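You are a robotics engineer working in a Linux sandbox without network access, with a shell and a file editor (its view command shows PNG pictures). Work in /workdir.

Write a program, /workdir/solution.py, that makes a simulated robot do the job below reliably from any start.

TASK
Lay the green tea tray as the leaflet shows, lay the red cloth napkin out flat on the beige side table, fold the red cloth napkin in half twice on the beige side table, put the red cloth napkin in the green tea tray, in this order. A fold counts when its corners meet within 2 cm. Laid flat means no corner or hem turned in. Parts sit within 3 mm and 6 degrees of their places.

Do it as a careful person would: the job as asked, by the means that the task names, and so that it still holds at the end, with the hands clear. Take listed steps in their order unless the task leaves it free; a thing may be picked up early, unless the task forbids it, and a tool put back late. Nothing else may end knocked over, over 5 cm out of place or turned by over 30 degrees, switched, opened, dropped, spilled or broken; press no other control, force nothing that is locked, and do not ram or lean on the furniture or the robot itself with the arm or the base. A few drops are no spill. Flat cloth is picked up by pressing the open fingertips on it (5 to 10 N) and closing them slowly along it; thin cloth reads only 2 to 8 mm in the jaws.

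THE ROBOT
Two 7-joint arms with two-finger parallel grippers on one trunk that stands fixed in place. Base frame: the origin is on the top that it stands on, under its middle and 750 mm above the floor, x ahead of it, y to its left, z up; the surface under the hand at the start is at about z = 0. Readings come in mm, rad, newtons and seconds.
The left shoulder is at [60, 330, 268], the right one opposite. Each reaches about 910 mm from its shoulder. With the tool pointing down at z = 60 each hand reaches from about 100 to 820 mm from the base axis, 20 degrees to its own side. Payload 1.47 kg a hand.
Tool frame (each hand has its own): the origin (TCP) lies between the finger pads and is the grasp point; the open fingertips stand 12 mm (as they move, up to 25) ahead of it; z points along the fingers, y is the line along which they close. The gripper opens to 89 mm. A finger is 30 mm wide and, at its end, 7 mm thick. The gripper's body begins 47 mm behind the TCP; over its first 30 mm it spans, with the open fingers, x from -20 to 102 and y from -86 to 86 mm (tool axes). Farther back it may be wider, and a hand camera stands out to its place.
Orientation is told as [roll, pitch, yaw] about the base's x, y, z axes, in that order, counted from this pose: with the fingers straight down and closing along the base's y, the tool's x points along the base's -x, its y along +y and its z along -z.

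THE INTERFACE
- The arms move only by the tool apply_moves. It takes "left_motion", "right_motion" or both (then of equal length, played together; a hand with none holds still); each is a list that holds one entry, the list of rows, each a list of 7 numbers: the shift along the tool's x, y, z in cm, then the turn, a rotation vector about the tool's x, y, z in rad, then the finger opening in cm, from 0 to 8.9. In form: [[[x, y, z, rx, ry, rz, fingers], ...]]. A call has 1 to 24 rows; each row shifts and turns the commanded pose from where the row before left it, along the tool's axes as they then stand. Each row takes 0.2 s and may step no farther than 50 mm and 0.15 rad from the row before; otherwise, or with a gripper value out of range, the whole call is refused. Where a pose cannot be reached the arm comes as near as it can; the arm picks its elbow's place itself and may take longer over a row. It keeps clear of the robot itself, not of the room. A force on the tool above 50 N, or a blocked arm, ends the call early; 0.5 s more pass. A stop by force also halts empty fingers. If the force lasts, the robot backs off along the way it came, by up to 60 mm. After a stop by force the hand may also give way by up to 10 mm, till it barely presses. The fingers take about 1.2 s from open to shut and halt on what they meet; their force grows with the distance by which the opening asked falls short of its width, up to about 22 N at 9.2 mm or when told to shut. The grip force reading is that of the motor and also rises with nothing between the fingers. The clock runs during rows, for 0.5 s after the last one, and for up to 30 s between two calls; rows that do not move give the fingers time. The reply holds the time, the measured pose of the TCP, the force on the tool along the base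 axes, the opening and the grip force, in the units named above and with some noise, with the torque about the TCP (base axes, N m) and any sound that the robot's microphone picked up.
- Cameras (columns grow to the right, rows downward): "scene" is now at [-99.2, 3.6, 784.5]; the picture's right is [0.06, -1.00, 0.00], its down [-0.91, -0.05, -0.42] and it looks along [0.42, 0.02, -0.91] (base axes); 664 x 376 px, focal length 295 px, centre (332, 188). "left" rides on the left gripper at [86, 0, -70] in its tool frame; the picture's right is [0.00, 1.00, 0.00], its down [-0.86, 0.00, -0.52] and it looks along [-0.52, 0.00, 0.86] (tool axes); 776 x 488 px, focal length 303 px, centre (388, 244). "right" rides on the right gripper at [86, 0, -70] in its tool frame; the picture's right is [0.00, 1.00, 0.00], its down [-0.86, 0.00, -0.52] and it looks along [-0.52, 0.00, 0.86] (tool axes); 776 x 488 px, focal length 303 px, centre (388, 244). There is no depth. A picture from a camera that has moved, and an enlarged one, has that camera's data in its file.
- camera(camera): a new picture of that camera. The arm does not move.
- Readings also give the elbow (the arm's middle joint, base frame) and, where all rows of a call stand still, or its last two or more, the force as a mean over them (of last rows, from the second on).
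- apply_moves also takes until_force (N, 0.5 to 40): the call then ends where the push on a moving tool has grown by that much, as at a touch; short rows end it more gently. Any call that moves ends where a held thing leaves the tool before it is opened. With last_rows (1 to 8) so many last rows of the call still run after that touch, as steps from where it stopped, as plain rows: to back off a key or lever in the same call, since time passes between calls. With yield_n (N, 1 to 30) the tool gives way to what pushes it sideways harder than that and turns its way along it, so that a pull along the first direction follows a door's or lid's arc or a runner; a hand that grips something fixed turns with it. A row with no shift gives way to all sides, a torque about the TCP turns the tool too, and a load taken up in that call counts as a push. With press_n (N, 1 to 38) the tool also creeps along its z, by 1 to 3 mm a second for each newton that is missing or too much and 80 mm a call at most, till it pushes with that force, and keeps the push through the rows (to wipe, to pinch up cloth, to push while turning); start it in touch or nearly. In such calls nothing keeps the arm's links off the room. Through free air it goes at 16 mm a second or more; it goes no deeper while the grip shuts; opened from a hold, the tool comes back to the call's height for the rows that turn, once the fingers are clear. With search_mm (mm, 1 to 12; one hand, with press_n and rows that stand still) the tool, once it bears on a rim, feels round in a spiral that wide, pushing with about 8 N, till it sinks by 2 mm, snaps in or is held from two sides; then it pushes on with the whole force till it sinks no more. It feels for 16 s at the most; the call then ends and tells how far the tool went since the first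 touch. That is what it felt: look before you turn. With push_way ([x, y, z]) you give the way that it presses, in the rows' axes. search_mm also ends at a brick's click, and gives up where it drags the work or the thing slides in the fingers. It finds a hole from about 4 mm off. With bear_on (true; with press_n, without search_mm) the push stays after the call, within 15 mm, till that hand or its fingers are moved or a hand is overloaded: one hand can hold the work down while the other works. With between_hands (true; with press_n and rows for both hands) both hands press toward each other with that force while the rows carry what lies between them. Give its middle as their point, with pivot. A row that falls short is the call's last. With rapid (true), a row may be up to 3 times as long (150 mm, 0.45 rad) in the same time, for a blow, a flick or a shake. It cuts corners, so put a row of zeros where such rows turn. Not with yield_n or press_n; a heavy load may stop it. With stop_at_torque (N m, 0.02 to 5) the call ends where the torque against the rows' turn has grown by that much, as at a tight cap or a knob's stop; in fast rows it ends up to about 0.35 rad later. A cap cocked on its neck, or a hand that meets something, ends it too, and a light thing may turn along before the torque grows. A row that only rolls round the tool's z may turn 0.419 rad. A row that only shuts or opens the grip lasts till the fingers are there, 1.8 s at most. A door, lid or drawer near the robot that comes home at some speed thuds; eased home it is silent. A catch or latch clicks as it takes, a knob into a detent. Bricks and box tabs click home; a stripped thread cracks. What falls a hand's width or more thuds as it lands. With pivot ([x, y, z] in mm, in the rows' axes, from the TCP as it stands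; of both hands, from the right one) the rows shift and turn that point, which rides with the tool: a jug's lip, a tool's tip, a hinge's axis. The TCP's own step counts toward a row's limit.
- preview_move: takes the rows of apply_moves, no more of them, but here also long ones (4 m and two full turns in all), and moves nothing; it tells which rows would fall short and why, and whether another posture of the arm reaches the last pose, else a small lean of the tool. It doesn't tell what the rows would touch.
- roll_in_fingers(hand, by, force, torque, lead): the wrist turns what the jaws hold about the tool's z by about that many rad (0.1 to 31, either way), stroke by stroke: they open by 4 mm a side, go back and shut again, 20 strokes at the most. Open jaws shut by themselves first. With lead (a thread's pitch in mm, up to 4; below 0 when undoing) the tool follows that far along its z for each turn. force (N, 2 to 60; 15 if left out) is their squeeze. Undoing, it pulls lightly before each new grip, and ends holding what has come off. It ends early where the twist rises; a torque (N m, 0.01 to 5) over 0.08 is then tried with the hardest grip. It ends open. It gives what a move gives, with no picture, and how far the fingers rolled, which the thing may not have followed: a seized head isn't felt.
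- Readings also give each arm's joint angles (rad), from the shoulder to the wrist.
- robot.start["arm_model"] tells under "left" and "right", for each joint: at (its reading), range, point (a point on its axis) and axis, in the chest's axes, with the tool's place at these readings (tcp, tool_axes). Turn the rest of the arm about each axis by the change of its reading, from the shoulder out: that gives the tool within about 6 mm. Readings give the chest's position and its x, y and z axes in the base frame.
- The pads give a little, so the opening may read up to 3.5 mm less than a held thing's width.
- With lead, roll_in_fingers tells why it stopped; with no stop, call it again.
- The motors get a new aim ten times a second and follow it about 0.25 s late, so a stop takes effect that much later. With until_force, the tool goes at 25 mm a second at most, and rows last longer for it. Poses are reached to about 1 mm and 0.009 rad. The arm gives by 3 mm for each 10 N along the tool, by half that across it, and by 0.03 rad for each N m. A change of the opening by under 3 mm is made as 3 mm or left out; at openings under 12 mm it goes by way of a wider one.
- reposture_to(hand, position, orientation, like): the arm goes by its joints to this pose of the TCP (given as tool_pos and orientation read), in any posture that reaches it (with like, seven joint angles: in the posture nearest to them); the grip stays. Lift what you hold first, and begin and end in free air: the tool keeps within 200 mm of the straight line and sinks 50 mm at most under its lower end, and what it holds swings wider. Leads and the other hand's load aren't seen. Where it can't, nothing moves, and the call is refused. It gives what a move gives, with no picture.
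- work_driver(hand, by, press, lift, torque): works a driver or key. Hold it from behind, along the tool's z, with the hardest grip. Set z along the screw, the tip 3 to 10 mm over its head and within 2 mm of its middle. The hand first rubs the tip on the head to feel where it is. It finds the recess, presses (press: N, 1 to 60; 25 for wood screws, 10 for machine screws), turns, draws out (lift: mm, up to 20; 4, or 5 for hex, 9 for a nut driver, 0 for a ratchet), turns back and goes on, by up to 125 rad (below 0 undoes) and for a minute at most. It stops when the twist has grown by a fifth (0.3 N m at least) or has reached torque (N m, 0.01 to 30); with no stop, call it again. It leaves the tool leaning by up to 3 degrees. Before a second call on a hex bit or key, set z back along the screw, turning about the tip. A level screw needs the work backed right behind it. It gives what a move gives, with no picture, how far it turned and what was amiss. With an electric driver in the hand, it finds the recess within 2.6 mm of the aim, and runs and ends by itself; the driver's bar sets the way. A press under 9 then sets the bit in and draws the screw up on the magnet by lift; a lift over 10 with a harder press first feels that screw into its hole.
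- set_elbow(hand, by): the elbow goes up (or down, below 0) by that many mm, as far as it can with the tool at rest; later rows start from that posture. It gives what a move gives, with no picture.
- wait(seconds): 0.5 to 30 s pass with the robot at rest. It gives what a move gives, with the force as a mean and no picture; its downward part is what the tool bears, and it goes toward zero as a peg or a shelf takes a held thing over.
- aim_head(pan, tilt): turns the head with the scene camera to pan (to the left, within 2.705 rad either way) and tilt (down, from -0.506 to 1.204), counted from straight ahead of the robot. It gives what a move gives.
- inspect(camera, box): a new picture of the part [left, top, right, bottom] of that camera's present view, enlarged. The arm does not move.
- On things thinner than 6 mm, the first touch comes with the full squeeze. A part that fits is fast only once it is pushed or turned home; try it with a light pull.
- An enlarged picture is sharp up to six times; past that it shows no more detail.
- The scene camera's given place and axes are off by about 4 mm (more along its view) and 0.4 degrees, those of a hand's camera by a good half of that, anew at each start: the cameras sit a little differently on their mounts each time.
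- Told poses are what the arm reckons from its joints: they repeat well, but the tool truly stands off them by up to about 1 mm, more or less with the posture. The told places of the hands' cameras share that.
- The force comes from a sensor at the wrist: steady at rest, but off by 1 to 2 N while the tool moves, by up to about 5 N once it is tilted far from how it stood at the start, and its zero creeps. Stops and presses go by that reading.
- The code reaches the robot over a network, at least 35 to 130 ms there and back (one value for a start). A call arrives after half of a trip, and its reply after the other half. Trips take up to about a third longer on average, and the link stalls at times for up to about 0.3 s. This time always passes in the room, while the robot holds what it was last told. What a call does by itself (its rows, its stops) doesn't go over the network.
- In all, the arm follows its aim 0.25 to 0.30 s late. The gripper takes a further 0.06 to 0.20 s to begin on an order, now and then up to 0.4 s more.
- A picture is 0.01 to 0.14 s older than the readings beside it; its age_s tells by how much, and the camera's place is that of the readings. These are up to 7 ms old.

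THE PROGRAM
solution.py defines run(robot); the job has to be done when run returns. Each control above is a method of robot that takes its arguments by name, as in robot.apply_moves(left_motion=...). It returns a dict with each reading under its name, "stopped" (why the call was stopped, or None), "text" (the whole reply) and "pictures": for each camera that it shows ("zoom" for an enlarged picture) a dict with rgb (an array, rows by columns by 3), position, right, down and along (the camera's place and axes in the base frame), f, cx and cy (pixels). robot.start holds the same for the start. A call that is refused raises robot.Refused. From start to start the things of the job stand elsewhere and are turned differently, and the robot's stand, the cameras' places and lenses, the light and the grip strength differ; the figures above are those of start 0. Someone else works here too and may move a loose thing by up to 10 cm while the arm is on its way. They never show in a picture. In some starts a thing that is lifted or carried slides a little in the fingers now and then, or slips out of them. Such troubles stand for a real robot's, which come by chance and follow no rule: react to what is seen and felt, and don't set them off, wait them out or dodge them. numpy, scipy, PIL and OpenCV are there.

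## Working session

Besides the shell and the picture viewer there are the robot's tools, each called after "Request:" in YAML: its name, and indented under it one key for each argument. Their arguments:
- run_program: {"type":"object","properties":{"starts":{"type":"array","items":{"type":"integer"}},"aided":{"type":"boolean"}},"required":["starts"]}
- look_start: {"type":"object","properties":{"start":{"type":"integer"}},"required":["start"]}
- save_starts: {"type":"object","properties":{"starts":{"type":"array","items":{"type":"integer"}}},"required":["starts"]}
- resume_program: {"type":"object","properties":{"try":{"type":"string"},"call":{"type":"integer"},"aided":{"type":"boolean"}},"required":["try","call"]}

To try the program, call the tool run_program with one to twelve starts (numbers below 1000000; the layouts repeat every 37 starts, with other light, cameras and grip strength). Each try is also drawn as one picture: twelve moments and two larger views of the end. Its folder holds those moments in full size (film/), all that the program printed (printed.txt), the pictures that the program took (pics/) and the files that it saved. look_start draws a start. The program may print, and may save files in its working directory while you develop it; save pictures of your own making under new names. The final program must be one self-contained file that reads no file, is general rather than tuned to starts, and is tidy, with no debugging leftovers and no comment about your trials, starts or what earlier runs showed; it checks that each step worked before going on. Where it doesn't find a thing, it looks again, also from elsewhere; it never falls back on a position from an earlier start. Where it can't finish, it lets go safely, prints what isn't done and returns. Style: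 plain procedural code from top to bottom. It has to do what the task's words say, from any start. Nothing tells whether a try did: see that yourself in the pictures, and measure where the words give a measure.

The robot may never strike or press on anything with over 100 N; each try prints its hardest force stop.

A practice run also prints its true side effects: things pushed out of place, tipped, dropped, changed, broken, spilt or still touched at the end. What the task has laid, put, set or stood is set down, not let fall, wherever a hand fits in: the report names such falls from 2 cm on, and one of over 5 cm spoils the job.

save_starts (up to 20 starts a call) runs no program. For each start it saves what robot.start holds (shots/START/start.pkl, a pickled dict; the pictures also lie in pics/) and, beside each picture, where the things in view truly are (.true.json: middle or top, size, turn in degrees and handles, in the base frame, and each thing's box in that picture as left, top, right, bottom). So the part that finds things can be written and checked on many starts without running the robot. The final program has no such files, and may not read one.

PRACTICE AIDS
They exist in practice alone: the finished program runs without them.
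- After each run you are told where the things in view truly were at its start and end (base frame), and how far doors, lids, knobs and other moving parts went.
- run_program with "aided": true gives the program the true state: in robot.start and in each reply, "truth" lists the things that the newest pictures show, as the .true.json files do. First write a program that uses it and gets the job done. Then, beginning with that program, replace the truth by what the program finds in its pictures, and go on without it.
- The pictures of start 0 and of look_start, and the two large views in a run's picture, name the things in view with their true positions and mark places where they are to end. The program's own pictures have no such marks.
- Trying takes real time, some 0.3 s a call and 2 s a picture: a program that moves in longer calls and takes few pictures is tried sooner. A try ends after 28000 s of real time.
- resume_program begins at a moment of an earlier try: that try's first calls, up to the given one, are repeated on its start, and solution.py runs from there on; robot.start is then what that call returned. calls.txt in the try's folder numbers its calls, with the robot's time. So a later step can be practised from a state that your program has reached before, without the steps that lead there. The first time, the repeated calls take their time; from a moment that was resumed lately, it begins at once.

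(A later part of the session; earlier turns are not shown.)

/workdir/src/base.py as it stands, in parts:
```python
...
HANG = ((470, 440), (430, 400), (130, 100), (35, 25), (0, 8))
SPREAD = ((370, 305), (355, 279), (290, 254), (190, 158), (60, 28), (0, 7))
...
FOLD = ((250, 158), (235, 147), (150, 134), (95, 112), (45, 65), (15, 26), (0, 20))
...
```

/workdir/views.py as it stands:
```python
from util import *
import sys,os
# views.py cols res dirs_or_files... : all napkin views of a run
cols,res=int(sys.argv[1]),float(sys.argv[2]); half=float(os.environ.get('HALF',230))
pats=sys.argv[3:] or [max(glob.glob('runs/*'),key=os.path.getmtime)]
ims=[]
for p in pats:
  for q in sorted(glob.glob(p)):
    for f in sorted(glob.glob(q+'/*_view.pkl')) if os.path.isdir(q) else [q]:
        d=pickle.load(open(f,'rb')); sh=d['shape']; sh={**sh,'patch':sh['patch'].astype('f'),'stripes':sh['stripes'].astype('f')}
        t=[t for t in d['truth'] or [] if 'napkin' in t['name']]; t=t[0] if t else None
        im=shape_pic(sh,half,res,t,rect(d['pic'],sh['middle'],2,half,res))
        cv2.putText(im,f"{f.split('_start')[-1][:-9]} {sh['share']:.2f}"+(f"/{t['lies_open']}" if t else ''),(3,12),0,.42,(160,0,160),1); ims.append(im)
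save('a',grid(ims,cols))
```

Request:
run_program:
  starts: [15,16,17,19,21,22,24,26,28,29,32,33]
  aided: true

```text
start 15: the program ran to its end; ended at 1161 s after 678 calls; force stops 0; side effects: none; picture: runs/076_start15/film.png
truly, at the start (base frame, mm): wooden cup holder middle [470.0, 430.0, 8.0], turned -171.0 degrees; white tea beaker middle [522.0, 513.0, 38.0], turned -88.0 degrees; wooden cup holder middle [544.0, 269.0, 8.0], turned -150.0 degrees; white tea beaker middle [385.0, 471.0, 38.0], turned 79.0 degrees; brass sugar pot middle [434.0, 286.0, 24.0], turned 79.0 degrees; sugar pot lid middle [577.0, 403.0, 15.0], turned 48.0 degrees; red cloth napkin middle [281.0, 307.0, 25.0], its own corners [[318.0, 303.0, 1.0], [276.0, 205.0, 1.0], [310.0, 291.0, 49.0], [228.0, 414.0, 2.0]], 20% lying open; beige side table top [347.0, -4.0, 0.0], turned -90.0 degrees; tea tray top [372.0, -334.0, 4.0], turned -90.0 degrees
truly, at the end (base frame, mm): wooden cup holder middle [481.0, -256.0, 12.0], turned -98.0 degrees; white tea beaker middle [481.0, -255.0, 47.0], turned -22.0 degrees; wooden cup holder middle [480.0, -414.0, 12.0], turned -55.0 degrees; white tea beaker middle [479.0, -414.0, 47.0], turned 149.0 degrees; brass sugar pot middle [480.0, -335.0, 28.0], turned -20.0 degrees; sugar pot lid middle [480.0, -335.0, 60.0], turned -57.0 degrees; red cloth napkin middle [423.0, 99.0, 2.0], its own corners [[205.0, 112.0, 4.0], [414.0, -116.0, 7.0], [635.0, 79.0, 1.0], [435.0, 288.0, 1.0]], 96% lying open; beige side table top [347.0, -4.0, 0.0], turned -90.0 degrees; tea tray top [372.0, -334.0, 4.0], turned -90.0 degrees; green tea tray middle [372.0, -334.0, 10.0], turned -90.0 degrees; tea tray leaflet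 middle [641.0, -389.0, 133.0], turned -90.0 degrees
FAILED time is up

start 16: the program ran to its end; ended at 280 s after 193 calls; force stops 0; side effects: none; picture: runs/076_start16/film.png
truly, at the start (base frame, mm): wooden cup holder middle [429.0, 239.0, 8.0], turned -21.0 degrees; white tea beaker middle [553.0, 352.0, 38.0], turned 26.0 degrees; wooden cup holder middle [622.0, 187.0, 8.0], turned -104.0 degrees; white tea beaker middle [441.0, 391.0, 38.0], turned 44.0 degrees; brass sugar pot middle [431.0, 112.0, 24.0], turned 17.0 degrees; sugar pot lid middle [521.0, 241.0, 15.0], turned -114.0 degrees; red cloth napkin middle [237.0, 263.0, 26.0], its own corners [[275.0, 262.0, 1.0], [271.0, 157.0, 1.0], [304.0, 209.0, 24.0], [223.0, 359.0, 1.0]], 15% lying open; beige side table top [347.0, -104.0, 0.0], turned -90.0 degrees; tea tray top [372.0, -434.0, 4.0], turned -90.0 degrees; green tea tray middle [372.0, -434.0, 10.0], turned -90.0 degrees; tea tray leaflet middle [648.0, -469.0, 133.0], turned -89.0 degrees
truly, at the end (base frame, mm): wooden cup holder middle [429.0, 239.0, 8.0], turned -21.0 degrees; white tea beaker middle [553.0, 352.0, 38.0], turned 26.0 degrees; wooden cup holder middle [622.0, 187.0, 8.0], turned -104.0 degrees; white tea beaker middle [441.0, 391.0, 38.0], turned 44.0 degrees; brass sugar pot middle [379.0, -70.0, 24.0], turned -9.0 degrees; sugar pot lid middle [521.0, 241.0, 15.0], turned -114.0 degrees; red cloth napkin middle [237.0, 263.0, 26.0], its own corners [[275.0, 262.0, 1.0], [271.0, 157.0, 1.0], [304.0, 209.0, 24.0], [223.0, 359.0, 1.0]], 15% lying open; beige side table top [347.0, -104.0, 0.0], turned -90.0 degrees; tea tray top [359.0, -587.0, 4.0], turned -90.0 degrees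; green tea tray middle [359.0, -587.0, 10.0], turned -90.0 degrees; tea tray leaflet middle [648.0, -469.0, 133.0], turned -89.0 degrees
FAILED the pot could not be picked up

start 17: the program ran to its end; ended at 1183 s after 688 calls; force stops 0; side effects: none; picture: runs/076_start17/film.png
truly, at the start (base frame, mm): wooden cup holder middle [486.0, 659.0, 8.0], turned -168.0 degrees; white tea beaker middle [408.0, 573.0, 38.0], turned -158.0 degrees; wooden cup holder middle [355.0, 464.0, 8.0], turned -100.0 degrees; white tea beaker middle [514.0, 416.0, 38.0], turned -78.0 degrees; brass sugar pot middle [295.0, 672.0, 24.0], turned 53.0 degrees; sugar pot lid middle [392.0, 372.0, 15.0], turned -125.0 degrees; red cloth napkin middle [222.0, 451.0, 26.0], its own corners [[253.0, 446.0, 1.0], [250.0, 349.0, 1.0], [299.0, 420.0, 22.0], [125.0, 519.0, 3.0]], 18% lying open; beige side table top [297.0, 146.0, 0.0], turned -90.0 degrees; tea tray top [322.0, -184.0, 4.0], turned -90.0 degrees; tea tray leaflet middle [591.0, -239.0, 133.0], turned -90.0 degrees; green tea tray middle [322.0, -184.0, 10.0], turned -90.0 degrees
truly, at the end (base frame, mm): wooden cup holder middle [429.0, -105.0, 12.0], turned -103.0 degrees; white tea beaker middle [429.0, -105.0, 47.0], turned -93.0 degrees; wooden cup holder middle [430.0, -262.0, 12.0], turned -24.0 degrees; white tea beaker middle [430.0, -263.0, 47.0], turned 20.0 degrees; red cloth napkin middle [345.0, 287.0, 4.0], its own corners [[527.0, 390.0, 1.0], [412.0, 132.0, 1.0], [225.0, 168.0, 1.0], [317.0, 461.0, 11.0]], 76% lying open; beige side table top [297.0, 146.0, 0.0], turned -90.0 degrees; tea tray top [322.0, -184.0, 4.0], turned -90.0 degrees; green tea tray middle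 [322.0, -184.0, 10.0], turned -90.0 degrees
FAILED time is up

start 19: the program ran to its end; ended at 1160 s after 661 calls; force stops 1, the hardest at 57 N; side effects: none; picture: runs/076_start19/film.png
truly, at the start (base frame, mm): wooden cup holder middle [545.0, 454.0, 8.0], turned 120.0 degrees; white tea beaker middle [636.0, 485.0, 38.0], turned 104.0 degrees; wooden cup holder middle [404.0, 475.0, 8.0], turned -117.0 degrees; white tea beaker middle [417.0, 591.0, 38.0], turned 141.0 degrees; brass sugar pot middle [402.0, 355.0, 24.0], turned 5.0 degrees; sugar pot lid middle [511.0, 334.0, 15.0], turned -127.0 degrees; red cloth napkin middle [238.0, 499.0, 28.0], its own corners [[271.0, 494.0, 1.0], [265.0, 391.0, 1.0], [299.0, 497.0, 37.0], [237.0, 616.0, 42.0]], 15% lying open; beige side table top [347.0, 96.0, 0.0], turned -90.0 degrees; tea tray top [372.0, -234.0, 4.0], turned -90.0 degrees
truly, at the end (base frame, mm): wooden cup holder middle [482.0, -156.0, 12.0], turned -158.0 degrees; white tea beaker middle [481.0, -155.0, 47.0], turned -179.0 degrees; wooden cup holder middle [481.0, -312.0, 12.0], turned -43.0 degrees; white tea beaker middle [481.0, -313.0, 47.0], turned -150.0 degrees; brass sugar pot middle [480.0, -233.0, 28.0], turned -94.0 degrees; sugar pot lid middle [480.0, -233.0, 60.0], turned 151.0 degrees; red cloth napkin middle [445.0, 231.0, 4.0], its own corners [[604.0, 303.0, 1.0], [353.0, 369.0, 1.0], [320.0, 127.0, 1.0], [544.0, 139.0, 9.0]], 82% lying open; beige side table top [347.0, 96.0, 0.0], turned -90.0 degrees; tea tray top [372.0, -234.0, 4.0], turned -90.0 degrees; tea tray leaflet middle [649.0, -270.0, 133.0], turned -89.0 degrees; green tea tray middle [372.0, -234.0, 10.0],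 turned -90.0 degrees
FAILED time is up

start 21: the program ran to its end; ended at 1142 s after 661 calls; force stops 1, the hardest at 50 N; side effects: none; picture: runs/076_start21/film.png
truly, at the start (base frame, mm): wooden cup holder middle [353.0, 424.0, 8.0], turned 14.0 degrees; white tea beaker middle [340.0, 519.0, 38.0], turned 159.0 degrees; wooden cup holder middle [491.0, 434.0, 8.0], turned 101.0 degrees; white tea beaker middle [613.0, 408.0, 38.0], turned 33.0 degrees; brass sugar pot middle [369.0, 307.0, 24.0], turned -30.0 degrees; sugar pot lid middle [458.0, 321.0, 15.0], turned -105.0 degrees; red cloth napkin middle [233.0, 392.0, 21.0], its own corners [[271.0, 382.0, 1.0], [274.0, 277.0, 1.0], [292.0, 322.0, 4.0], [224.0, 490.0, 1.0]], 19% lying open; beige side table top [297.0, 46.0, 0.0], turned -90.0 degrees; tea tray top [322.0, -284.0, 4.0], turned -90.0 degrees
truly, at the end (base frame, mm): wooden cup holder middle [428.0, -362.0, 12.0], turned 76.0 degrees; white tea beaker middle [429.0, -363.0, 47.0], turned -149.0 degrees; wooden cup holder middle [430.0, -204.0, 12.0], turned 166.0 degrees; white tea beaker middle [429.0, -204.0, 47.0], turned 104.0 degrees; brass sugar pot middle [430.0, -284.0, 28.0], turned -136.0 degrees; sugar pot lid middle [429.0, -284.0, 60.0], turned 156.0 degrees; red cloth napkin middle [327.0, 266.0, 4.0], its own corners [[402.0, 79.0, 10.0], [501.0, 362.0, 10.0], [245.0, 424.0, 6.0], [255.0, 181.0, 15.0]], 74% lying open; beige side table top [297.0, 46.0, 0.0], turned -90.0 degrees; tea tray top [322.0, -284.0, 4.0], turned -90.0 degrees
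FAILED time is up

start 22: the program ran to its end; ended at 1210 s after 691 calls; force stops 0; side effects: none; picture: runs/076_start22/film.png
truly, at the start (base frame, mm): wooden cup holder middle [441.0, 157.0, 8.0], turned -53.0 degrees; white tea beaker middle [599.0, 402.0, 38.0], turned 28.0 degrees; wooden cup holder middle [501.0, 265.0, 8.0], turned 151.0 degrees; white tea beaker middle [610.0, 222.0, 38.0], turned -17.0 degrees; brass sugar pot middle [352.0, 206.0, 24.0], turned 166.0 degrees; sugar pot lid middle [490.0, 457.0, 15.0], turned -178.0 degrees; red cloth napkin middle [239.0, 279.0, 28.0], its own corners [[274.0, 285.0, 1.0], [261.0, 180.0, 1.0], [291.0, 263.0, 18.0], [197.0, 363.0, 12.0]], 16% lying open; beige side table top [297.0, -54.0, 0.0], turned -90.0 degrees; tea tray top [322.0, -384.0, 4.0], turned -90.0 degrees
truly, at the end (base frame, mm): wooden cup holder middle [430.0, -462.0, 12.0], turned 31.0 degrees; white tea beaker middle [429.0, -305.0, 47.0], turned 93.0 degrees; wooden cup holder middle [429.0, -305.0, 12.0], turned -131.0 degrees; white tea beaker middle [430.0, -463.0, 47.0], turned 75.0 degrees; brass sugar pot middle [429.0, -386.0, 28.0], turned 71.0 degrees; sugar pot lid middle [429.0, -385.0, 60.0], turned 54.0 degrees; red cloth napkin middle [267.0, -17.0, 3.0], its own corners [[200.0, -99.0, 10.0], [206.0, -97.0, 1.0], [202.0, -98.0, 2.0], [200.0, -97.0, 2.0]], 26% lying open; beige side table top [297.0, -54.0, 0.0], turned -90.0 degrees; tea tray top [322.0, -384.0, 4.0], turned -90.0 degrees; green tea tray middle [322.0, -384.0, 10.0], turned -90.0 degrees
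FAILED time is up

start 24: the program ran to its end; ended at 1165 s after 672 calls; force stops 0; side effects: none; picture: runs/076_start24/film.png
truly, at the start (base frame, mm): wooden cup holder middle [477.0, 303.0, 8.0], turned -73.0 degrees; white tea beaker middle [630.0, 186.0, 38.0], turned 178.0 degrees; wooden cup holder middle [370.0, 382.0, 8.0], turned 169.0 degrees; white tea beaker middle [437.0, 176.0, 38.0], turned 94.0 degrees; brass sugar pot middle [593.0, 392.0, 24.0], turned 152.0 degrees; sugar pot lid middle [519.0, 149.0, 15.0], turned -63.0 degrees; red cloth napkin middle [252.0, 210.0, 24.0], its own corners [[288.0, 232.0, 1.0], [323.0, 130.0, 1.0], [279.0, 221.0, 54.0], [147.0, 249.0, 4.0]], 19% lying open; beige side table top [347.0, -104.0, 0.0], turned -90.0 degrees; tea tray top [372.0, -434.0, 4.0], turned -90.0 degrees
truly, at the end (base frame, mm): wooden cup holder middle [481.0, -513.0, 12.0], turned 3.0 degrees; white tea beaker middle [479.0, -355.0, 47.0], turned -94.0 degrees; wooden cup holder middle [480.0, -356.0, 12.0], turned -130.0 degrees; white tea beaker middle [481.0, -513.0, 47.0], turned -162.0 degrees; brass sugar pot middle [480.0, -434.0, 28.0], turned 17.0 degrees; sugar pot lid middle [480.0, -434.0, 60.0], turned -150.0 degrees; red cloth napkin middle [326.0, -50.0, 3.0], its own corners [[252.0, -120.0, 1.0], [249.0, -126.0, 1.0], [248.0, -124.0, 4.0], [257.0, -116.0, 1.0]], 25% lying open; beige side table top [347.0, -104.0, 0.0], turned -90.0 degrees; tea tray top [372.0, -434.0, 4.0], turned -90.0 degrees; green tea tray middle [372.0, -434.0, 10.0], turned -90.0 degrees
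FAILED time is up

start 26: the program ran to its end; ended at 1172 s after 700 calls; force stops 0; side effects: none; picture: runs/076_start26/film.png
truly, at the start (base frame, mm): wooden cup holder middle [437.0, 395.0, 8.0], turned -118.0 degrees; white tea beaker middle [589.0, 408.0, 38.0], turned 105.0 degrees; wooden cup holder middle [435.0, 238.0, 8.0], turned -76.0 degrees; white tea beaker middle [545.0, 290.0, 38.0], turned -126.0 degrees; brass sugar pot middle [423.0, 107.0, 24.0], turned 173.0 degrees; sugar pot lid middle [521.0, 143.0, 15.0], turned 11.0 degrees; red cloth napkin middle [264.0, 240.0, 25.0], its own corners [[301.0, 249.0, 1.0], [291.0, 138.0, 1.0], [318.0, 235.0, 44.0], [166.0, 330.0, 20.0]], 19% lying open; beige side table top [347.0, -104.0, 0.0], turned -90.0 degrees; tea tray top [372.0, -434.0, 4.0], turned -90.0 degrees; green tea tray middle [372.0, -434.0, 10.0], turned -90.0 degrees
truly, at the end (base frame, mm): white tea beaker middle [480.0, -514.0, 47.0], turned -39.0 degrees; red cloth napkin middle [359.0, 38.0, 3.0], its own corners [[179.0, 165.0, 1.0], [460.0, 169.0, 2.0], [535.0, -89.0, 1.0], [246.0, -123.0, 11.0]], 91% lying open; beige side table top [347.0, -104.0, 0.0], turned -90.0 degrees; tea tray top [372.0, -434.0, 4.0], turned -90.0 degrees; green tea tray middle [372.0, -434.0, 10.0], turned -90.0 degrees
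FAILED time is up

start 28: the program ran to its end; ended at 1241 s after 708 calls; force stops 0; side effects: none; picture: runs/076_start28/film.png
truly, at the start (base frame, mm): wooden cup holder middle [499.0, 387.0, 8.0], turned 129.0 degrees; white tea beaker middle [616.0, 271.0, 38.0], turned 35.0 degrees; wooden cup holder middle [395.0, 347.0, 8.0], turned 39.0 degrees; white tea beaker middle [504.0, 287.0, 38.0], turned -119.0 degrees; brass sugar pot middle [396.0, 197.0, 24.0], turned -170.0 degrees; sugar pot lid middle [597.0, 374.0, 15.0], turned -138.0 degrees; red cloth napkin middle [231.0, 285.0, 21.0], its own corners [[257.0, 268.0, 1.0], [252.0, 167.0, 1.0], [290.0, 197.0, 1.0], [205.0, 416.0, 1.0]], 25% lying open; beige side table top [297.0, -54.0, 0.0], turned -90.0 degrees; tea tray top [322.0, -384.0, 4.0], turned -90.0 degrees; green tea tray middle [322.0, -384.0, 10.0], turned -90.0 degrees
truly, at the end (base frame, mm): wooden cup holder middle [431.0, -306.0, 12.0], turned 164.0 degrees; white tea beaker middle [431.0, -307.0, 47.0], turned 124.0 degrees; wooden cup holder middle [432.0, -463.0, 12.0], turned 112.0 degrees; white tea beaker middle [431.0, -462.0, 47.0], turned -26.0 degrees; brass sugar pot middle [431.0, -383.0, 28.0], turned 91.0 degrees; sugar pot lid middle [431.0, -384.0, 60.0], turned 111.0 degrees; red cloth napkin middle [386.0, 4.0, 3.0], its own corners [[311.0, -77.0, 1.0], [317.0, -61.0, 1.0], [316.0, -65.0, 2.0], [310.0, -77.0, 1.0]], 27% lying open; beige side table top [297.0, -54.0, 0.0], turned -90.0 degrees; tea tray top [322.0, -384.0, 4.0], turned -90.0 degrees; green tea tray middle [322.0, -384.0, 10.0], turned -90.0 degrees
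FAILED time is up

start 29: the program ran to its end; ended at 1098 s after 662 calls; force stops 0; side effects: none; picture: runs/076_start29/film.png
truly, at the start (base frame, mm): wooden cup holder middle [517.0, 305.0, 8.0], turned 119.0 degrees; white tea beaker middle [422.0, 341.0, 38.0], turned 127.0 degrees; wooden cup holder middle [429.0, 214.0, 8.0], turned -171.0 degrees; white tea beaker middle [659.0, 177.0, 38.0], turned -60.0 degrees; brass sugar pot middle [490.0, 129.0, 24.0], turned 103.0 degrees; sugar pot lid middle [618.0, 298.0, 15.0], turned -45.0 degrees; red cloth napkin middle [277.0, 225.0, 19.0], its own corners [[303.0, 223.0, 1.0], [305.0, 97.0, 1.0], [332.0, 162.0, 16.0], [188.0, 355.0, 1.0]], 26% lying open; beige side table top [347.0, -104.0, 0.0], turned -90.0 degrees; tea tray top [372.0, -434.0, 4.0], turned -90.0 degrees; tea tray leaflet middle [646.0, -370.0, 133.0], turned -90.0 degrees; green tea tray middle [372.0, -434.0, 10.0], turned -90.0 degrees
truly, at the end (base frame, mm): wooden cup holder middle [481.0, -356.0, 12.0], turned -164.0 degrees; white tea beaker middle [480.0, -514.0, 47.0], turned -153.0 degrees; wooden cup holder middle [480.0, -513.0, 12.0], turned -77.0 degrees; white tea beaker middle [481.0, -356.0, 47.0], turned 29.0 degrees; brass sugar pot middle [480.0, -435.0, 28.0], turned 5.0 degrees; sugar pot lid middle [481.0, -434.0, 60.0], turned -150.0 degrees; red cloth napkin middle [404.0, 37.0, 3.0], its own corners [[424.0, -162.0, 1.0], [244.0, 50.0, 1.0], [385.0, 237.0, 1.0], [591.0, 39.0, 1.0]], 90% lying open; beige side table top [347.0, -104.0, 0.0], turned -90.0 degrees; tea tray top [372.0, -434.0, 4.0], turned -90.0 degrees; green tea tray middle [372.0, -434.0, 10.0],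 turned -90.0 degrees; tea tray leaflet middle [646.0, -370.0, 133.0], turned -90.0 degrees
FAILED time is up

start 32: the program ran to its end; ended at 1269 s after 742 calls; force stops 0; side effects: none; picture: runs/076_start32/film.png
truly, at the start (base frame, mm): wooden cup holder middle [395.0, 275.0, 8.0], turned 94.0 degrees; white tea beaker middle [611.0, 195.0, 38.0], turned 70.0 degrees; wooden cup holder middle [385.0, 383.0, 8.0], turned -176.0 degrees; white tea beaker middle [494.0, 249.0, 38.0], turned -77.0 degrees; brass sugar pot middle [494.0, 120.0, 24.0], turned 134.0 degrees; sugar pot lid middle [584.0, 368.0, 15.0], turned -46.0 degrees; red cloth napkin middle [256.0, 193.0, 22.0], its own corners [[293.0, 203.0, 1.0], [285.0, 94.0, 1.0], [300.0, 200.0, 37.0], [158.0, 281.0, 39.0]], 19% lying open; beige side table top [347.0, -104.0, 0.0], turned -90.0 degrees; tea tray top [372.0, -434.0, 4.0], turned -90.0 degrees; green tea tray middle [372.0, -434.0, 10.0], turned -90.0 degrees
truly, at the end (base frame, mm): red cloth napkin middle [117.0, -26.0, 3.0], its own corners [[99.0, -123.0, 5.0], [98.0, -132.0, 1.0], [93.0, -129.0, 1.0], [105.0, -107.0, 2.0]], 27% lying open; beige side table top [347.0, -104.0, 0.0], turned -90.0 degrees; tea tray top [372.0, -434.0, 4.0], turned -90.0 degrees
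FAILED time is up

start 33: the program ran to its end; ended at 1181 s after 701 calls; force stops 0; side effects: none; picture: runs/076_start33/film.png
truly, at the start (base frame, mm): wooden cup holder middle [525.0, 347.0, 8.0], turned -93.0 degrees; white tea beaker middle [476.0, 239.0, 38.0], turned -84.0 degrees; wooden cup holder middle [575.0, 175.0, 8.0], turned 83.0 degrees; white tea beaker middle [426.0, 401.0, 38.0], turned 9.0 degrees; brass sugar pot middle [482.0, 117.0, 24.0], turned -54.0 degrees; sugar pot lid middle [658.0, 316.0, 15.0], turned 122.0 degrees; red cloth napkin middle [261.0, 264.0, 24.0], its own corners [[297.0, 263.0, 1.0], [288.0, 152.0, 1.0], [321.0, 202.0, 28.0], [245.0, 371.0, 1.0]], 20% lying open; beige side table top [347.0, -104.0, 0.0], turned -90.0 degrees; tea tray top [372.0, -434.0, 4.0], turned -90.0 degrees
truly, at the end (base frame, mm): wooden cup holder middle [480.0, -356.0, 12.0], turned -22.0 degrees; white tea beaker middle [479.0, -513.0, 47.0], turned 9.0 degrees; wooden cup holder middle [479.0, -514.0, 12.0], turned 170.0 degrees; white tea beaker middle [479.0, -356.0, 47.0], turned 70.0 degrees; brass sugar pot middle [480.0, -436.0, 28.0], turned -148.0 degrees; sugar pot lid middle [480.0, -435.0, 60.0], turned 11.0 degrees; red cloth napkin middle [433.0, -47.0, 3.0], its own corners [[363.0, -117.0, 1.0], [363.0, -120.0, 1.0], [358.0, -125.0, 3.0], [357.0, -119.0, 5.0]], 27% lying open; beige side table top [347.0, -104.0, 0.0], turned -90.0 degrees; tea tray top [372.0, -434.0, 4.0], turned -90.0 degrees; green tea tray middle [372.0, -434.0, 10.0], turned -90.0 degrees; tea tray leaflet middle [641.0, -489.0, 133.0], turned -90.0 degrees
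FAILED time is up
```

```bash
cd /workdir; cat > steps.sh <<'E'
#!/bin/bash
# steps.sh NNN : one line per start
for d in runs/$1_*; do echo -n "${d##*_start}: "; grep "TRAY DONE\|END\|SPREAD\|HANG\|FOLD\|CARRY\|GIVE\|== view\|STOP" $d/log.txt | awk '{ if ($2=="==") printf "(%s) ", $5; else {n=$2; if(n=="SPREAD_BY_HEM")n="HEM"; printf "%s:%s ", $1, n}}'; echo; done
E
chmod +x steps.sh; ./steps.sh 076
```

```text
15: 358:TRAY (0.2) 363:HANG (0.38) 398:SPREAD (0.46) 469:SPREAD (0.43) 529:SPREAD (0.82) 579:HEM (0.96) 640:HEM (0.89) 698:HEM (0.95) 754:HEM (0.89) 818:HEM (0.81) 874:HEM (0.9) 928:HEM (0.93) 980:HEM (0.91) 1047:HEM (0.94) 1102:HEM 1161:END 
16: 280:END 
17: 390:TRAY (0.18) 397:HANG (0.25) 440:HANG (0.31) 482:SPREAD (0.25) 539:HANG (0.54) 590:HEM (0.82) 643:HEM (0.91) 716:HEM (0.96) 777:HEM (0.96) 822:HEM (0.94) 881:HEM (0.88) 937:HEM (0.97) 998:HEM (0.91) 1055:HEM (0.82) 1114:HEM 1182:END 
19: 376:TRAY (0.15) 384:HANG (0.2) 398:HANG (0.41) 431:SPREAD (0.47) 501:SPREAD (0.5) 572:SPREAD (0.84) 656:HEM (0.97) 727:HEM (0.98) 797:HEM (0.86) 855:HEM (0.75) 908:HEM 921:STOP (0.84) 971:HEM (0.94) 1041:HEM (0.9) 1096:HEM 1160:END 
21: 400:TRAY (0.19) 412:HANG (0.19) 426:HANG (0.38) 487:SPREAD (0.53) 540:HEM (0.91) 605:HEM (0.9) 668:HEM (0.77) 737:HEM (0.88) 802:HEM (0.73) 864:HEM (0.74) 924:HEM 961:STOP 961:GIVE (0.33) 972:SPREAD (0.5) 1031:SPREAD (0.46) 1101:SPREAD 1142:END 
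22: 358:TRAY (0.16) 366:HANG (0.25) 400:HANG (0.43) 448:SPREAD (0.57) 499:HEM (0.92) 558:HEM (0.94) 632:HEM (0.97) 690:FOLD1 (0.5) 748:FOLD2 (0.26) 800:CARRY (0.25) 835:CARRY (0.25) 863:CARRY (0.26) 893:CARRY (0.26) 924:CARRY (0.26) 956:CARRY (0.26) 988:CARRY (0.26) 1014:CARRY (0.26) 1046:CARRY (0.26) 1077:CARRY (0.26) 1103:CARRY (0.26) 1128:CARRY (0.26) 1157:CARRY (0.26) 1189:CARRY 1210:END 
24: 331:TRAY (0.19) 339:HANG (0.34) 406:SPREAD (0.32) 476:SPREAD (0.57) 540:SPREAD (0.77) 604:HEM (0.96) 657:HEM (0.93) 730:FOLD1 (0.51) 777:FOLD2 790:STOP (0.26) 829:CARRY 834:STOP 836:STOP (0.26) 866:CARRY 880:STOP (0.26) 892:CARRY (0.26) 918:CARRY (0.26) 945:CARRY (0.25) 976:CARRY (0.25) 1003:CARRY 1018:STOP (0.25) 1029:CARRY (0.26) 1058:CARRY (0.26) 1086:CARRY (0.26) 1116:CARRY (0.26) 1142:CARRY 1165:END 
26: 75:STOP 428:TRAY (0.19) 434:HANG (0.33) 473:SPREAD (0.66) 527:HEM (0.96) 604:FOLD1 (0.49) 655:FOLD2 700:STOP (0.26) 725:CARRY (0.26) 771:HANG (0.28) 799:HANG (0.27) 841:HANG (0.37) 903:SPREAD (0.39) 959:SPREAD (0.59) 1015:HEM (0.94) 1066:HEM (0.97) 1127:HEM 1172:END 
28: 259:STOP 280:STOP 454:TRAY (0.25) 466:HANG (0.35) 507:SPREAD (0.67) 565:HEM (0.95) 634:HEM (0.95) 687:HEM (0.92) 740:HEM (0.87) 790:HEM (0.96) 840:FOLD1 (0.5) 900:FOLD2 (0.27) 962:CARRY (0.27) 996:CARRY (0.27) 1029:CARRY (0.27) 1059:CARRY (0.26) 1093:CARRY (0.27) 1122:CARRY 1139:STOP (0.26) 1150:CARRY (0.27) 1185:CARRY (0.27) 1220:CARRY 1241:END 
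29: 328:TRAY (0.26) 336:HANG (0.34) 376:SPREAD (0.52) 425:SPREAD (0.7) 485:SPREAD (0.75) 546:HEM (0.77) 610:HEM (0.91) 666:HEM (0.96) 733:HEM (0.81) 796:HEM (0.89) 861:HEM (0.95) 914:HEM (0.84) 976:HEM (0.8) 1045:HEM 1098:END 
32: 344:TRAY (0.19) 352:HANG (0.37) 389:SPREAD (0.61) 439:HEM (0.9) 497:HEM (0.96) 547:HEM (0.98) 606:FOLD1 (0.52) 661:FOLD2 (0.27) 711:CARRY 716:STOP 718:STOP 738:STOP (0.26) 750:CARRY (0.26) 775:CARRY (0.26) 800:CARRY (0.26) 826:CARRY (0.26) 854:CARRY (0.27) 881:CARRY (0.26) 908:CARRY (0.26) 935:CARRY (0.26) 962:CARRY (0.26) 987:CARRY (0.26) 1013:CARRY (0.26) 1040:CARRY (0.26) 1064:CARRY (0.26) 1091:CARRY (0.26) 1116:CARRY (0.26) 1143:CARRY (0.26) 1170:CARRY (0.26) 1196:HANG (0.26) 1221:CARRY (0.27) 1249:CARRY 1269:END 
33: 400:TRAY (0.2) 410:HANG (0.41) 446:SPREAD (0.51) 502:HEM (0.89) 557:HEM (0.92) 617:HEM (0.78) 680:HEM (0.96) 740:HEM (0.92) 810:HEM (0.92) 882:HEM (0.91) 939:HEM (0.91) 998:HEM (0.98) 1056:FOLD1 (0.49) 1123:FOLD2 1181:END 
```

```bash
cd /workdir && for s in 22 24 28 32 33; do echo "== $s"; awk '/FOLD1/{p=1} p' runs/076_start$s/log.txt | grep -v "TEXT\|lane" | cut -c1-190 | head -34; done
```

```text
== 22
690 FOLD1
720 pinch {'left': (2.0, 25.1, 38.0), 'right': (2.0, 25.1, 38.0)}
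726   == hang1 along [ 10   6  -3 -19] across [301  -7 -12 287] z [13 16 16 20] tips z [158, 159] w [2.0, 2.0]
748   == view open 0.5 top 19.0 [[380, 243, 1], [382, -72, 1], [376, -72, 1], [378, 225, 19]] sides [315, 6, 297, 25] diag [315, 297]
748   saw 0.48 [318.36 154.53] 0.97 1 [([518, 244], 91, 1.0), ([522, -74], 95, 1.0), ([373, -72], 103, 1.0), ([377, 242], 113, 1.0)]
748 FOLD2 34.3
757 closer right [ 1.5 -1.5] 0.26
762 fin 2.0 25.3
776 scoop 2.0 24.6
776   == scoop open 0.47 top 45.0 [[379, 242, 5], [385, -66, 1], [380, -65, 1], [371, 217, 26]] sides [308, 5, 283, 33] diag [307, 284]
800   == view open 0.26 top 15.0 [[378, -78, 8], [387, -75, 1], [382, -75, 1], [379, -75, 2]] sides [11, 5, 3, 6] diag [8, 8]
800   saw 0.25 [162.  160.5] 0.97 2 [([372, -75], 97, 1.0), ([532, 78], 101, 1.0), ([371, 78], 103, 1.0), ([523, -81], 116, 0.8)]
800 CARRY
812 closer right [ 3.  -1.5] 0.05
821 straddle 0.0 20.4
835   == view open 0.25 top 15.0 [[360, -78, 7], [368, -76, 1], [364, -75, 1], [361, -76, 2]] sides [10, 4, 3, 5] diag [7, 7]
835   saw 0.25 [162.8  160.82] 0.96 2 [([354, -75], 98, 1.0), ([513, 78], 101, 1.0), ([350, 75], 104, 1.0), ([507, -80], 113, 0.9)]
835 CARRY
842 closer right [ 3.  -1.5] 0.05
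852 straddle 0.0 19.9
863   == view open 0.25 top 15.0 [[348, -78, 7], [357, -76, 1], [352, -76, 1], [349, -77, 2]] sides [11, 5, 3, 5] diag [7, 8]
863   saw 0.25 [160.97 160.81] 0.97 2 [([342, -75], 98, 1.0), ([501, 78], 101, 1.0), ([341, 78], 105, 1.0), ([497, -78], 110, 1.0)]
863 CARRY
871 closer right [ 3.  -1.5] 0.05
881 straddle 0.0 20.8
893   == view open 0.26 top 15.0 [[329, -81, 7], [337, -79, 1], [333, -79, 1], [330, -79, 2]] sides [10, 4, 3, 5] diag [7, 7]
893   saw 0.25 [161.43 161.37] 0.96 2 [([478, 79], 98, 1.0), ([323, -77], 103, 1.0), ([318, 75], 103, 1.0), ([479, -78], 107, 1.0)]
893 CARRY
901 closer right [ 3.  -1.5] 0.05
912 straddle 0.0 16.0
924   == view open 0.26 top 14.0 [[327, -82, 10], [334, -80, 1], [330, -80, 2], [327, -79, 2]] sides [11, 4, 3, 8] diag [8, 7]
924   saw 0.25 [161.44 159.65] 0.97 2 [([322, -79], 98, 1.0), ([474, 81], 101, 1.0), ([478, -75], 103, 1.0), ([314, 73], 104, 1.0)]
924 CARRY
931 closer right [ 3.  -1.5] 0.06
== 24
730 FOLD1
753 pinch {'left': (2.0, 26.3, 38.0), 'right': (2.0, 25.3, 38.0)}
760   == hang1 along [-4 -6 15 12] across [-11 297 297  -1] z [14 16 16 18] tips z [158, 158] w [2.0, 2.0]
777   == view open 0.51 top 17.0 [[351, -123, 8], [353, 187, 10], [359, 189, 1], [361, -120, 1]] sides [310, 11, 309, 12] diag [312, 307]
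777   saw 0.48 [318.01 154.85] 0.97 1 [([498, 196], 88, 1.0), ([498, -123], 93, 1.0), ([346, -119], 98, 1.0), ([349, 190], 98, 1.0)]
777 FOLD2 23.82
784 closer right [ 3. -3.] 0.21
790 STOP apply_moves stopped in row 1 (right hand): the held thing left the tool; the commanded pose is now the measured one
791 fin 2.0 25.7
806 scoop 2.0 25.9
806   == scoop open 0.47 top 47.0 [[355, -113, 9], [359, 185, 20], [362, 191, 5], [365, -112, 1]] sides [298, 16, 303, 12] diag [304, 297]
829   == view open 0.26 top 18.0 [[361, -122, 1], [355, -127, 1], [352, -126, 5], [367, -118, 1]] sides [7, 5, 17, 7] diag [10, 15]
829   saw 0.25 [163.56 159.33] 0.95 2 [([352, 28], 98, 1.0), ([349, -122], 99, 1.0), ([510, 21], 108, 1.0), ([495, -132], 124, 0.4)]
829 CARRY
834 STOP apply_moves stopped in row 9 (left hand): the arm was blocked (forearm on something outside); the commanded pose is now the measured one
836 STOP apply_moves stopped in row 4 (left hand): the arm was blocked (forearm on something outside); the commanded pose is now the measured one
846 closer right [ 4.5 -3. ] 0.06
855 straddle 0.0 17.7
866   == view open 0.26 top 18.0 [[352, -122, 1], [346, -126, 1], [343, -125, 5], [358, -118, 1]] sides [7, 5, 17, 7] diag [10, 14]
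866   saw 0.25 [164.93 157.53] 0.94 2 [([343, 28], 98, 1.0), ([340, -122], 100, 1.0), ([501, 22], 106, 1.0), ([490, -131], 116, 0.6)]
866 CARRY
872 closer right [ 3. -3.] 0.06
880 STOP apply_moves stopped in row 1 (right hand): the held thing left the tool; the commanded pose is now the measured one
881 straddle 0.0 17.0
892   == view open 0.26 top 18.0 [[348, -122, 1], [343, -127, 1], [341, -125, 5], [353, -118, 1]] sides [7, 4, 14, 6] diag [8, 13]
892   saw 0.25 [163.5 157.5] 0.96 2 [([338, 27], 95, 1.0), ([337, -122], 98, 1.0), ([497, 24], 104, 1.0), ([491, -129], 117, 0.8)]
892 CARRY
899 closer right [ 4.5 -3. ] 0.06
909 straddle 0.0 20.4
918   == view open 0.26 top 17.0 [[339, -121, 1], [333, -126, 1], [331, -125, 5], [344, -118, 1]] sides [7, 4, 15, 5] diag [9, 13]
918   saw 0.25 [163.47 158.18] 0.95 2 [([331, 30], 95, 0.9), ([326, -119], 101, 1.0), ([488, 24], 105, 1.0), ([480, -129], 116, 0.7)]
918 CARRY
924 closer right [ 4.5 -3. ] 0.06
934 straddle 0.0 21.0
== 28
840 FOLD1
872 pinch {'left': (2.0, 28.0, 38.0), 'right': (2.0, 27.6, 38.0)}
877   == hang1 along [  8  14  -3 -13] across [305  -4 -11 298] z [15 17 17 18] tips z [157, 158] w [2.0, 2.0]
900   == view open 0.5 top 15.0 [[384, 248, 1], [381, -68, 1], [378, -73, 2], [379, 241, 8]] sides [316, 5, 314, 11] diag [321, 309]
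900   saw 0.48 [316.5 153. ] 0.98 1 [([525, 245], 91, 1.0), ([528, -71], 96, 1.0), ([378, 240], 103, 1.0), ([380, -71], 105, 1.0)]
900 FOLD2 26.24
908 closer right [3. 0.] 0.29
924 fin 2.0 28.2
939 scoop 2.0 27.7
939   == scoop open 0.48 top 47.0 [[383, 249, 14], [388, -60, 1], [385, -64, 2], [380, 237, 20]] sides [309, 5, 301, 13] diag [313, 297]
962   == view open 0.27 top 16.0 [[380, -78, 1], [388, -62, 1], [386, -66, 2], [380, -77, 1]] sides [17, 4, 12, 1] diag [13, 17]
962   saw 0.25 [160.5 159. ] 0.97 2 [([378, 78], 97, 1.0), ([536, 77], 99, 1.0), ([380, -75], 103, 1.0), ([528, -80], 114, 0.9)]
962 CARRY
975 closer right [1.5 0. ] 0.06
984 straddle 0.0 22.7
996   == view open 0.27 top 16.0 [[359, -78, 1], [368, -62, 1], [366, -66, 2], [360, -77, 1]] sides [18, 4, 12, 1] diag [13, 17]
996   saw 0.25 [162. 159.] 0.96 2 [([362, -78], 101, 1.0), ([357, 78], 103, 1.0), ([514, 78], 104, 1.0), ([510, -79], 113, 0.9)]
996 CARRY
1004 closer right [3. 0.] 0.07
1018 straddle 0.0 22.8
1029   == view open 0.27 top 16.0 [[355, -78, 1], [362, -62, 1], [361, -66, 2], [354, -78, 1]] sides [17, 4, 13, 1] diag [13, 17]
1029   saw 0.25 [162. 159.] 0.96 2 [([351, 77], 96, 1.0), ([510, 78], 101, 1.0), ([358, -78], 103, 1.0), ([507, -79], 107, 1.0)]
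1029 CARRY
1037 closer right [1.5 0. ] 0.07
1048 straddle 0.0 22.7
1059   == view open 0.27 top 16.0 [[337, -77, 1], [345, -61, 1], [343, -65, 2], [336, -76, 1]] sides [17, 4, 13, 1] diag [13, 17]
1059   saw 0.25 [159. 159.] 0.97 2 [([334, 79], 96, 1.0), ([493, 78], 101, 1.0), ([340, -76], 103, 1.0), ([489, -77], 105, 1.0)]
1059 CARRY
1067 closer right [1.5 0. ] 0.06
1080 straddle 0.0 22.5
1093   == view open 0.26 top 16.0 [[331, -77, 1], [338, -61, 1], [337, -65, 2], [330, -76, 1]] sides [17, 4, 13, 1] diag [13, 17]
1093   saw 0.25 [159. 159.] 0.97 2 [([329, 79], 101, 1.0), ([334, -76], 103, 1.0), ([488, 76], 103, 1.0), ([483, -77], 105, 1.0)]
1093 CARRY
1100 closer right [3. 0.] 0.06
== 32
606 FOLD1
636 pinch {'left': (2.1, 26.4, 38.0), 'right': (2.1, 27.9, 38.0)}
644   == hang1 along [ 5  1 -4 -3] across [302 302 -11   1] z [21 16 15 23] tips z [159, 158] w [2.1, 2.1]
661   == view open 0.52 top 16.0 [[360, 193, 1], [351, 193, 4], [351, -118, 14], [373, -109, 7]] sides [9, 311, 24, 302] diag [311, 302]
661   saw 0.49 [321.  157.5] 0.97 1 [([504, 200], 93, 1.0), ([503, -122], 95, 1.0), ([349, -119], 98, 1.0), ([351, 193], 99, 1.0)]
661 FOLD2 21.48
668 closer right [-1.5 -3. ] 0.28
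673 fin 1.6 27.6
687 scoop 2.1 27.5
687   == scoop open 0.47 top 41.0 [[369, 191, 8], [358, 184, 15], [355, -109, 13], [377, -101, 6]] sides [14, 293, 24, 292] diag [300, 285]
711   == view open 0.27 top 15.0 [[362, -113, 5], [360, -120, 3], [357, -114, 2], [380, -102, 2]] sides [7, 6, 25, 21] diag [5, 26]
711   saw 0.26 [163.01 160.62] 0.97 2 [([356, 40], 101, 1.0), ([518, 40], 101, 1.0), ([512, -117], 101, 1.0), ([361, -120], 103, 1.0)]
711 CARRY
716 STOP apply_moves stopped in row 8 (left hand): the arm was blocked (forearm on something outside); the commanded pose is now the measured one
718 STOP apply_moves stopped in row 4 (left hand): the arm was blocked (forearm on something outside); the commanded pose is now the measured one
728 closer right [-1.5 -3. ] 0.05
738 STOP apply_moves stopped in row 1 (right hand): the held thing left the tool; the commanded pose is now the measured one
740 straddle 0.0 22.6
750   == view open 0.26 top 14.0 [[350, -114, 5], [349, -121, 2], [345, -115, 1], [368, -103, 2]] sides [7, 7, 25, 21] diag [6, 26]
750   saw 0.25 [162.79 159.23] 0.97 2 [([503, 41], 98, 1.0), ([344, 39], 102, 1.0), ([501, -116], 104, 1.0), ([349, -119], 106, 1.0)]
750 CARRY
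757 closer right [-1.5 -3. ] 0.06
766 straddle 0.0 23.0
775   == view open 0.26 top 14.0 [[334, -115, 5], [333, -123, 2], [329, -117, 1], [352, -105, 2]] sides [8, 7, 25, 20] diag [6, 26]
775   saw 0.26 [162.28 160.78] 0.97 2 [([326, 37], 100, 1.0), ([486, 40], 103, 1.0), ([334, -122], 103, 1.0), ([487, -114], 104, 1.0)]
775 CARRY
782 closer right [-1.5 -3. ] 0.06
791 straddle 0.0 22.8
800   == view open 0.26 top 14.0 [[318, -117, 5], [316, -125, 2], [313, -119, 1], [335, -106, 2]] sides [8, 6, 25, 20] diag [6, 26]
800   saw 0.25 [163.09 159.53] 0.97 2 [([467, 41], 98, 1.0), ([307, 36], 98, 1.0), ([470, -114], 103, 1.0), ([317, -124], 105, 1.0)]
800 CARRY
806 closer right [ 0. -3.] 0.06
816 straddle 0.0 22.5
826   == view open 0.26 top 14.0 [[298, -119, 5], [296, -126, 2], [293, -120, 1], [315, -108, 2]] sides [7, 6, 25, 20] diag [6, 26]
== 33
1056 FOLD1
1096 pinch {'left': (2.1, 27.1, 38.0), 'right': (2.1, 27.8, 38.0)}
1104   == hang1 along [ 4  3  4 12] across [ -5  -7 300 303] z [16 20 15 18] tips z [159, 159] w [2.1, 2.1]
1123   == view open 0.49 top 15.0 [[359, -118, 1], [359, -120, 1], [354, 194, 1], [361, 197, 1]] sides [2, 314, 7, 315] diag [312, 317]
1123   saw 0.48 [319.5 151.5] 0.98 1 [([504, 198], 87, 1.0), ([503, -123], 93, 1.0), ([359, -117], 106, 1.0), ([356, 194], 110, 1.0)]
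1123 FOLD2 20.0
1131 closer right [-1.5  0. ] 0.28
1142 fin 2.1 27.9
1159 scoop 2.1 25.2
1159   == scoop open 0.45 top 43.0 [[364, -110, 1], [364, -111, 1], [363, 191, 16], [366, 196, 6]] sides [1, 302, 11, 306] diag [301, 307]
1181 END 44.2
```

```bash
cd /workdir && HALF=225 python3 views.py 9 2.1 'runs/076_start15/0[6-9]*_view.pkl' 'runs/076_start15/1*_view.pkl' 'runs/076_start17/0[6-9]*_view.pkl' 'runs/076_start17/1*_view.pkl' 'runs/076_start19/0[6-9]*_view.pkl' 'runs/076_start19/1*_view.pkl' 'runs/076_start29/0[6-9]*_view.pkl' 'runs/076_start29/1*_view.pkl' 'runs/076_start33/0[5-9]*_view.pkl' 2>&1 | tail -3
```

```text
(no output)
```

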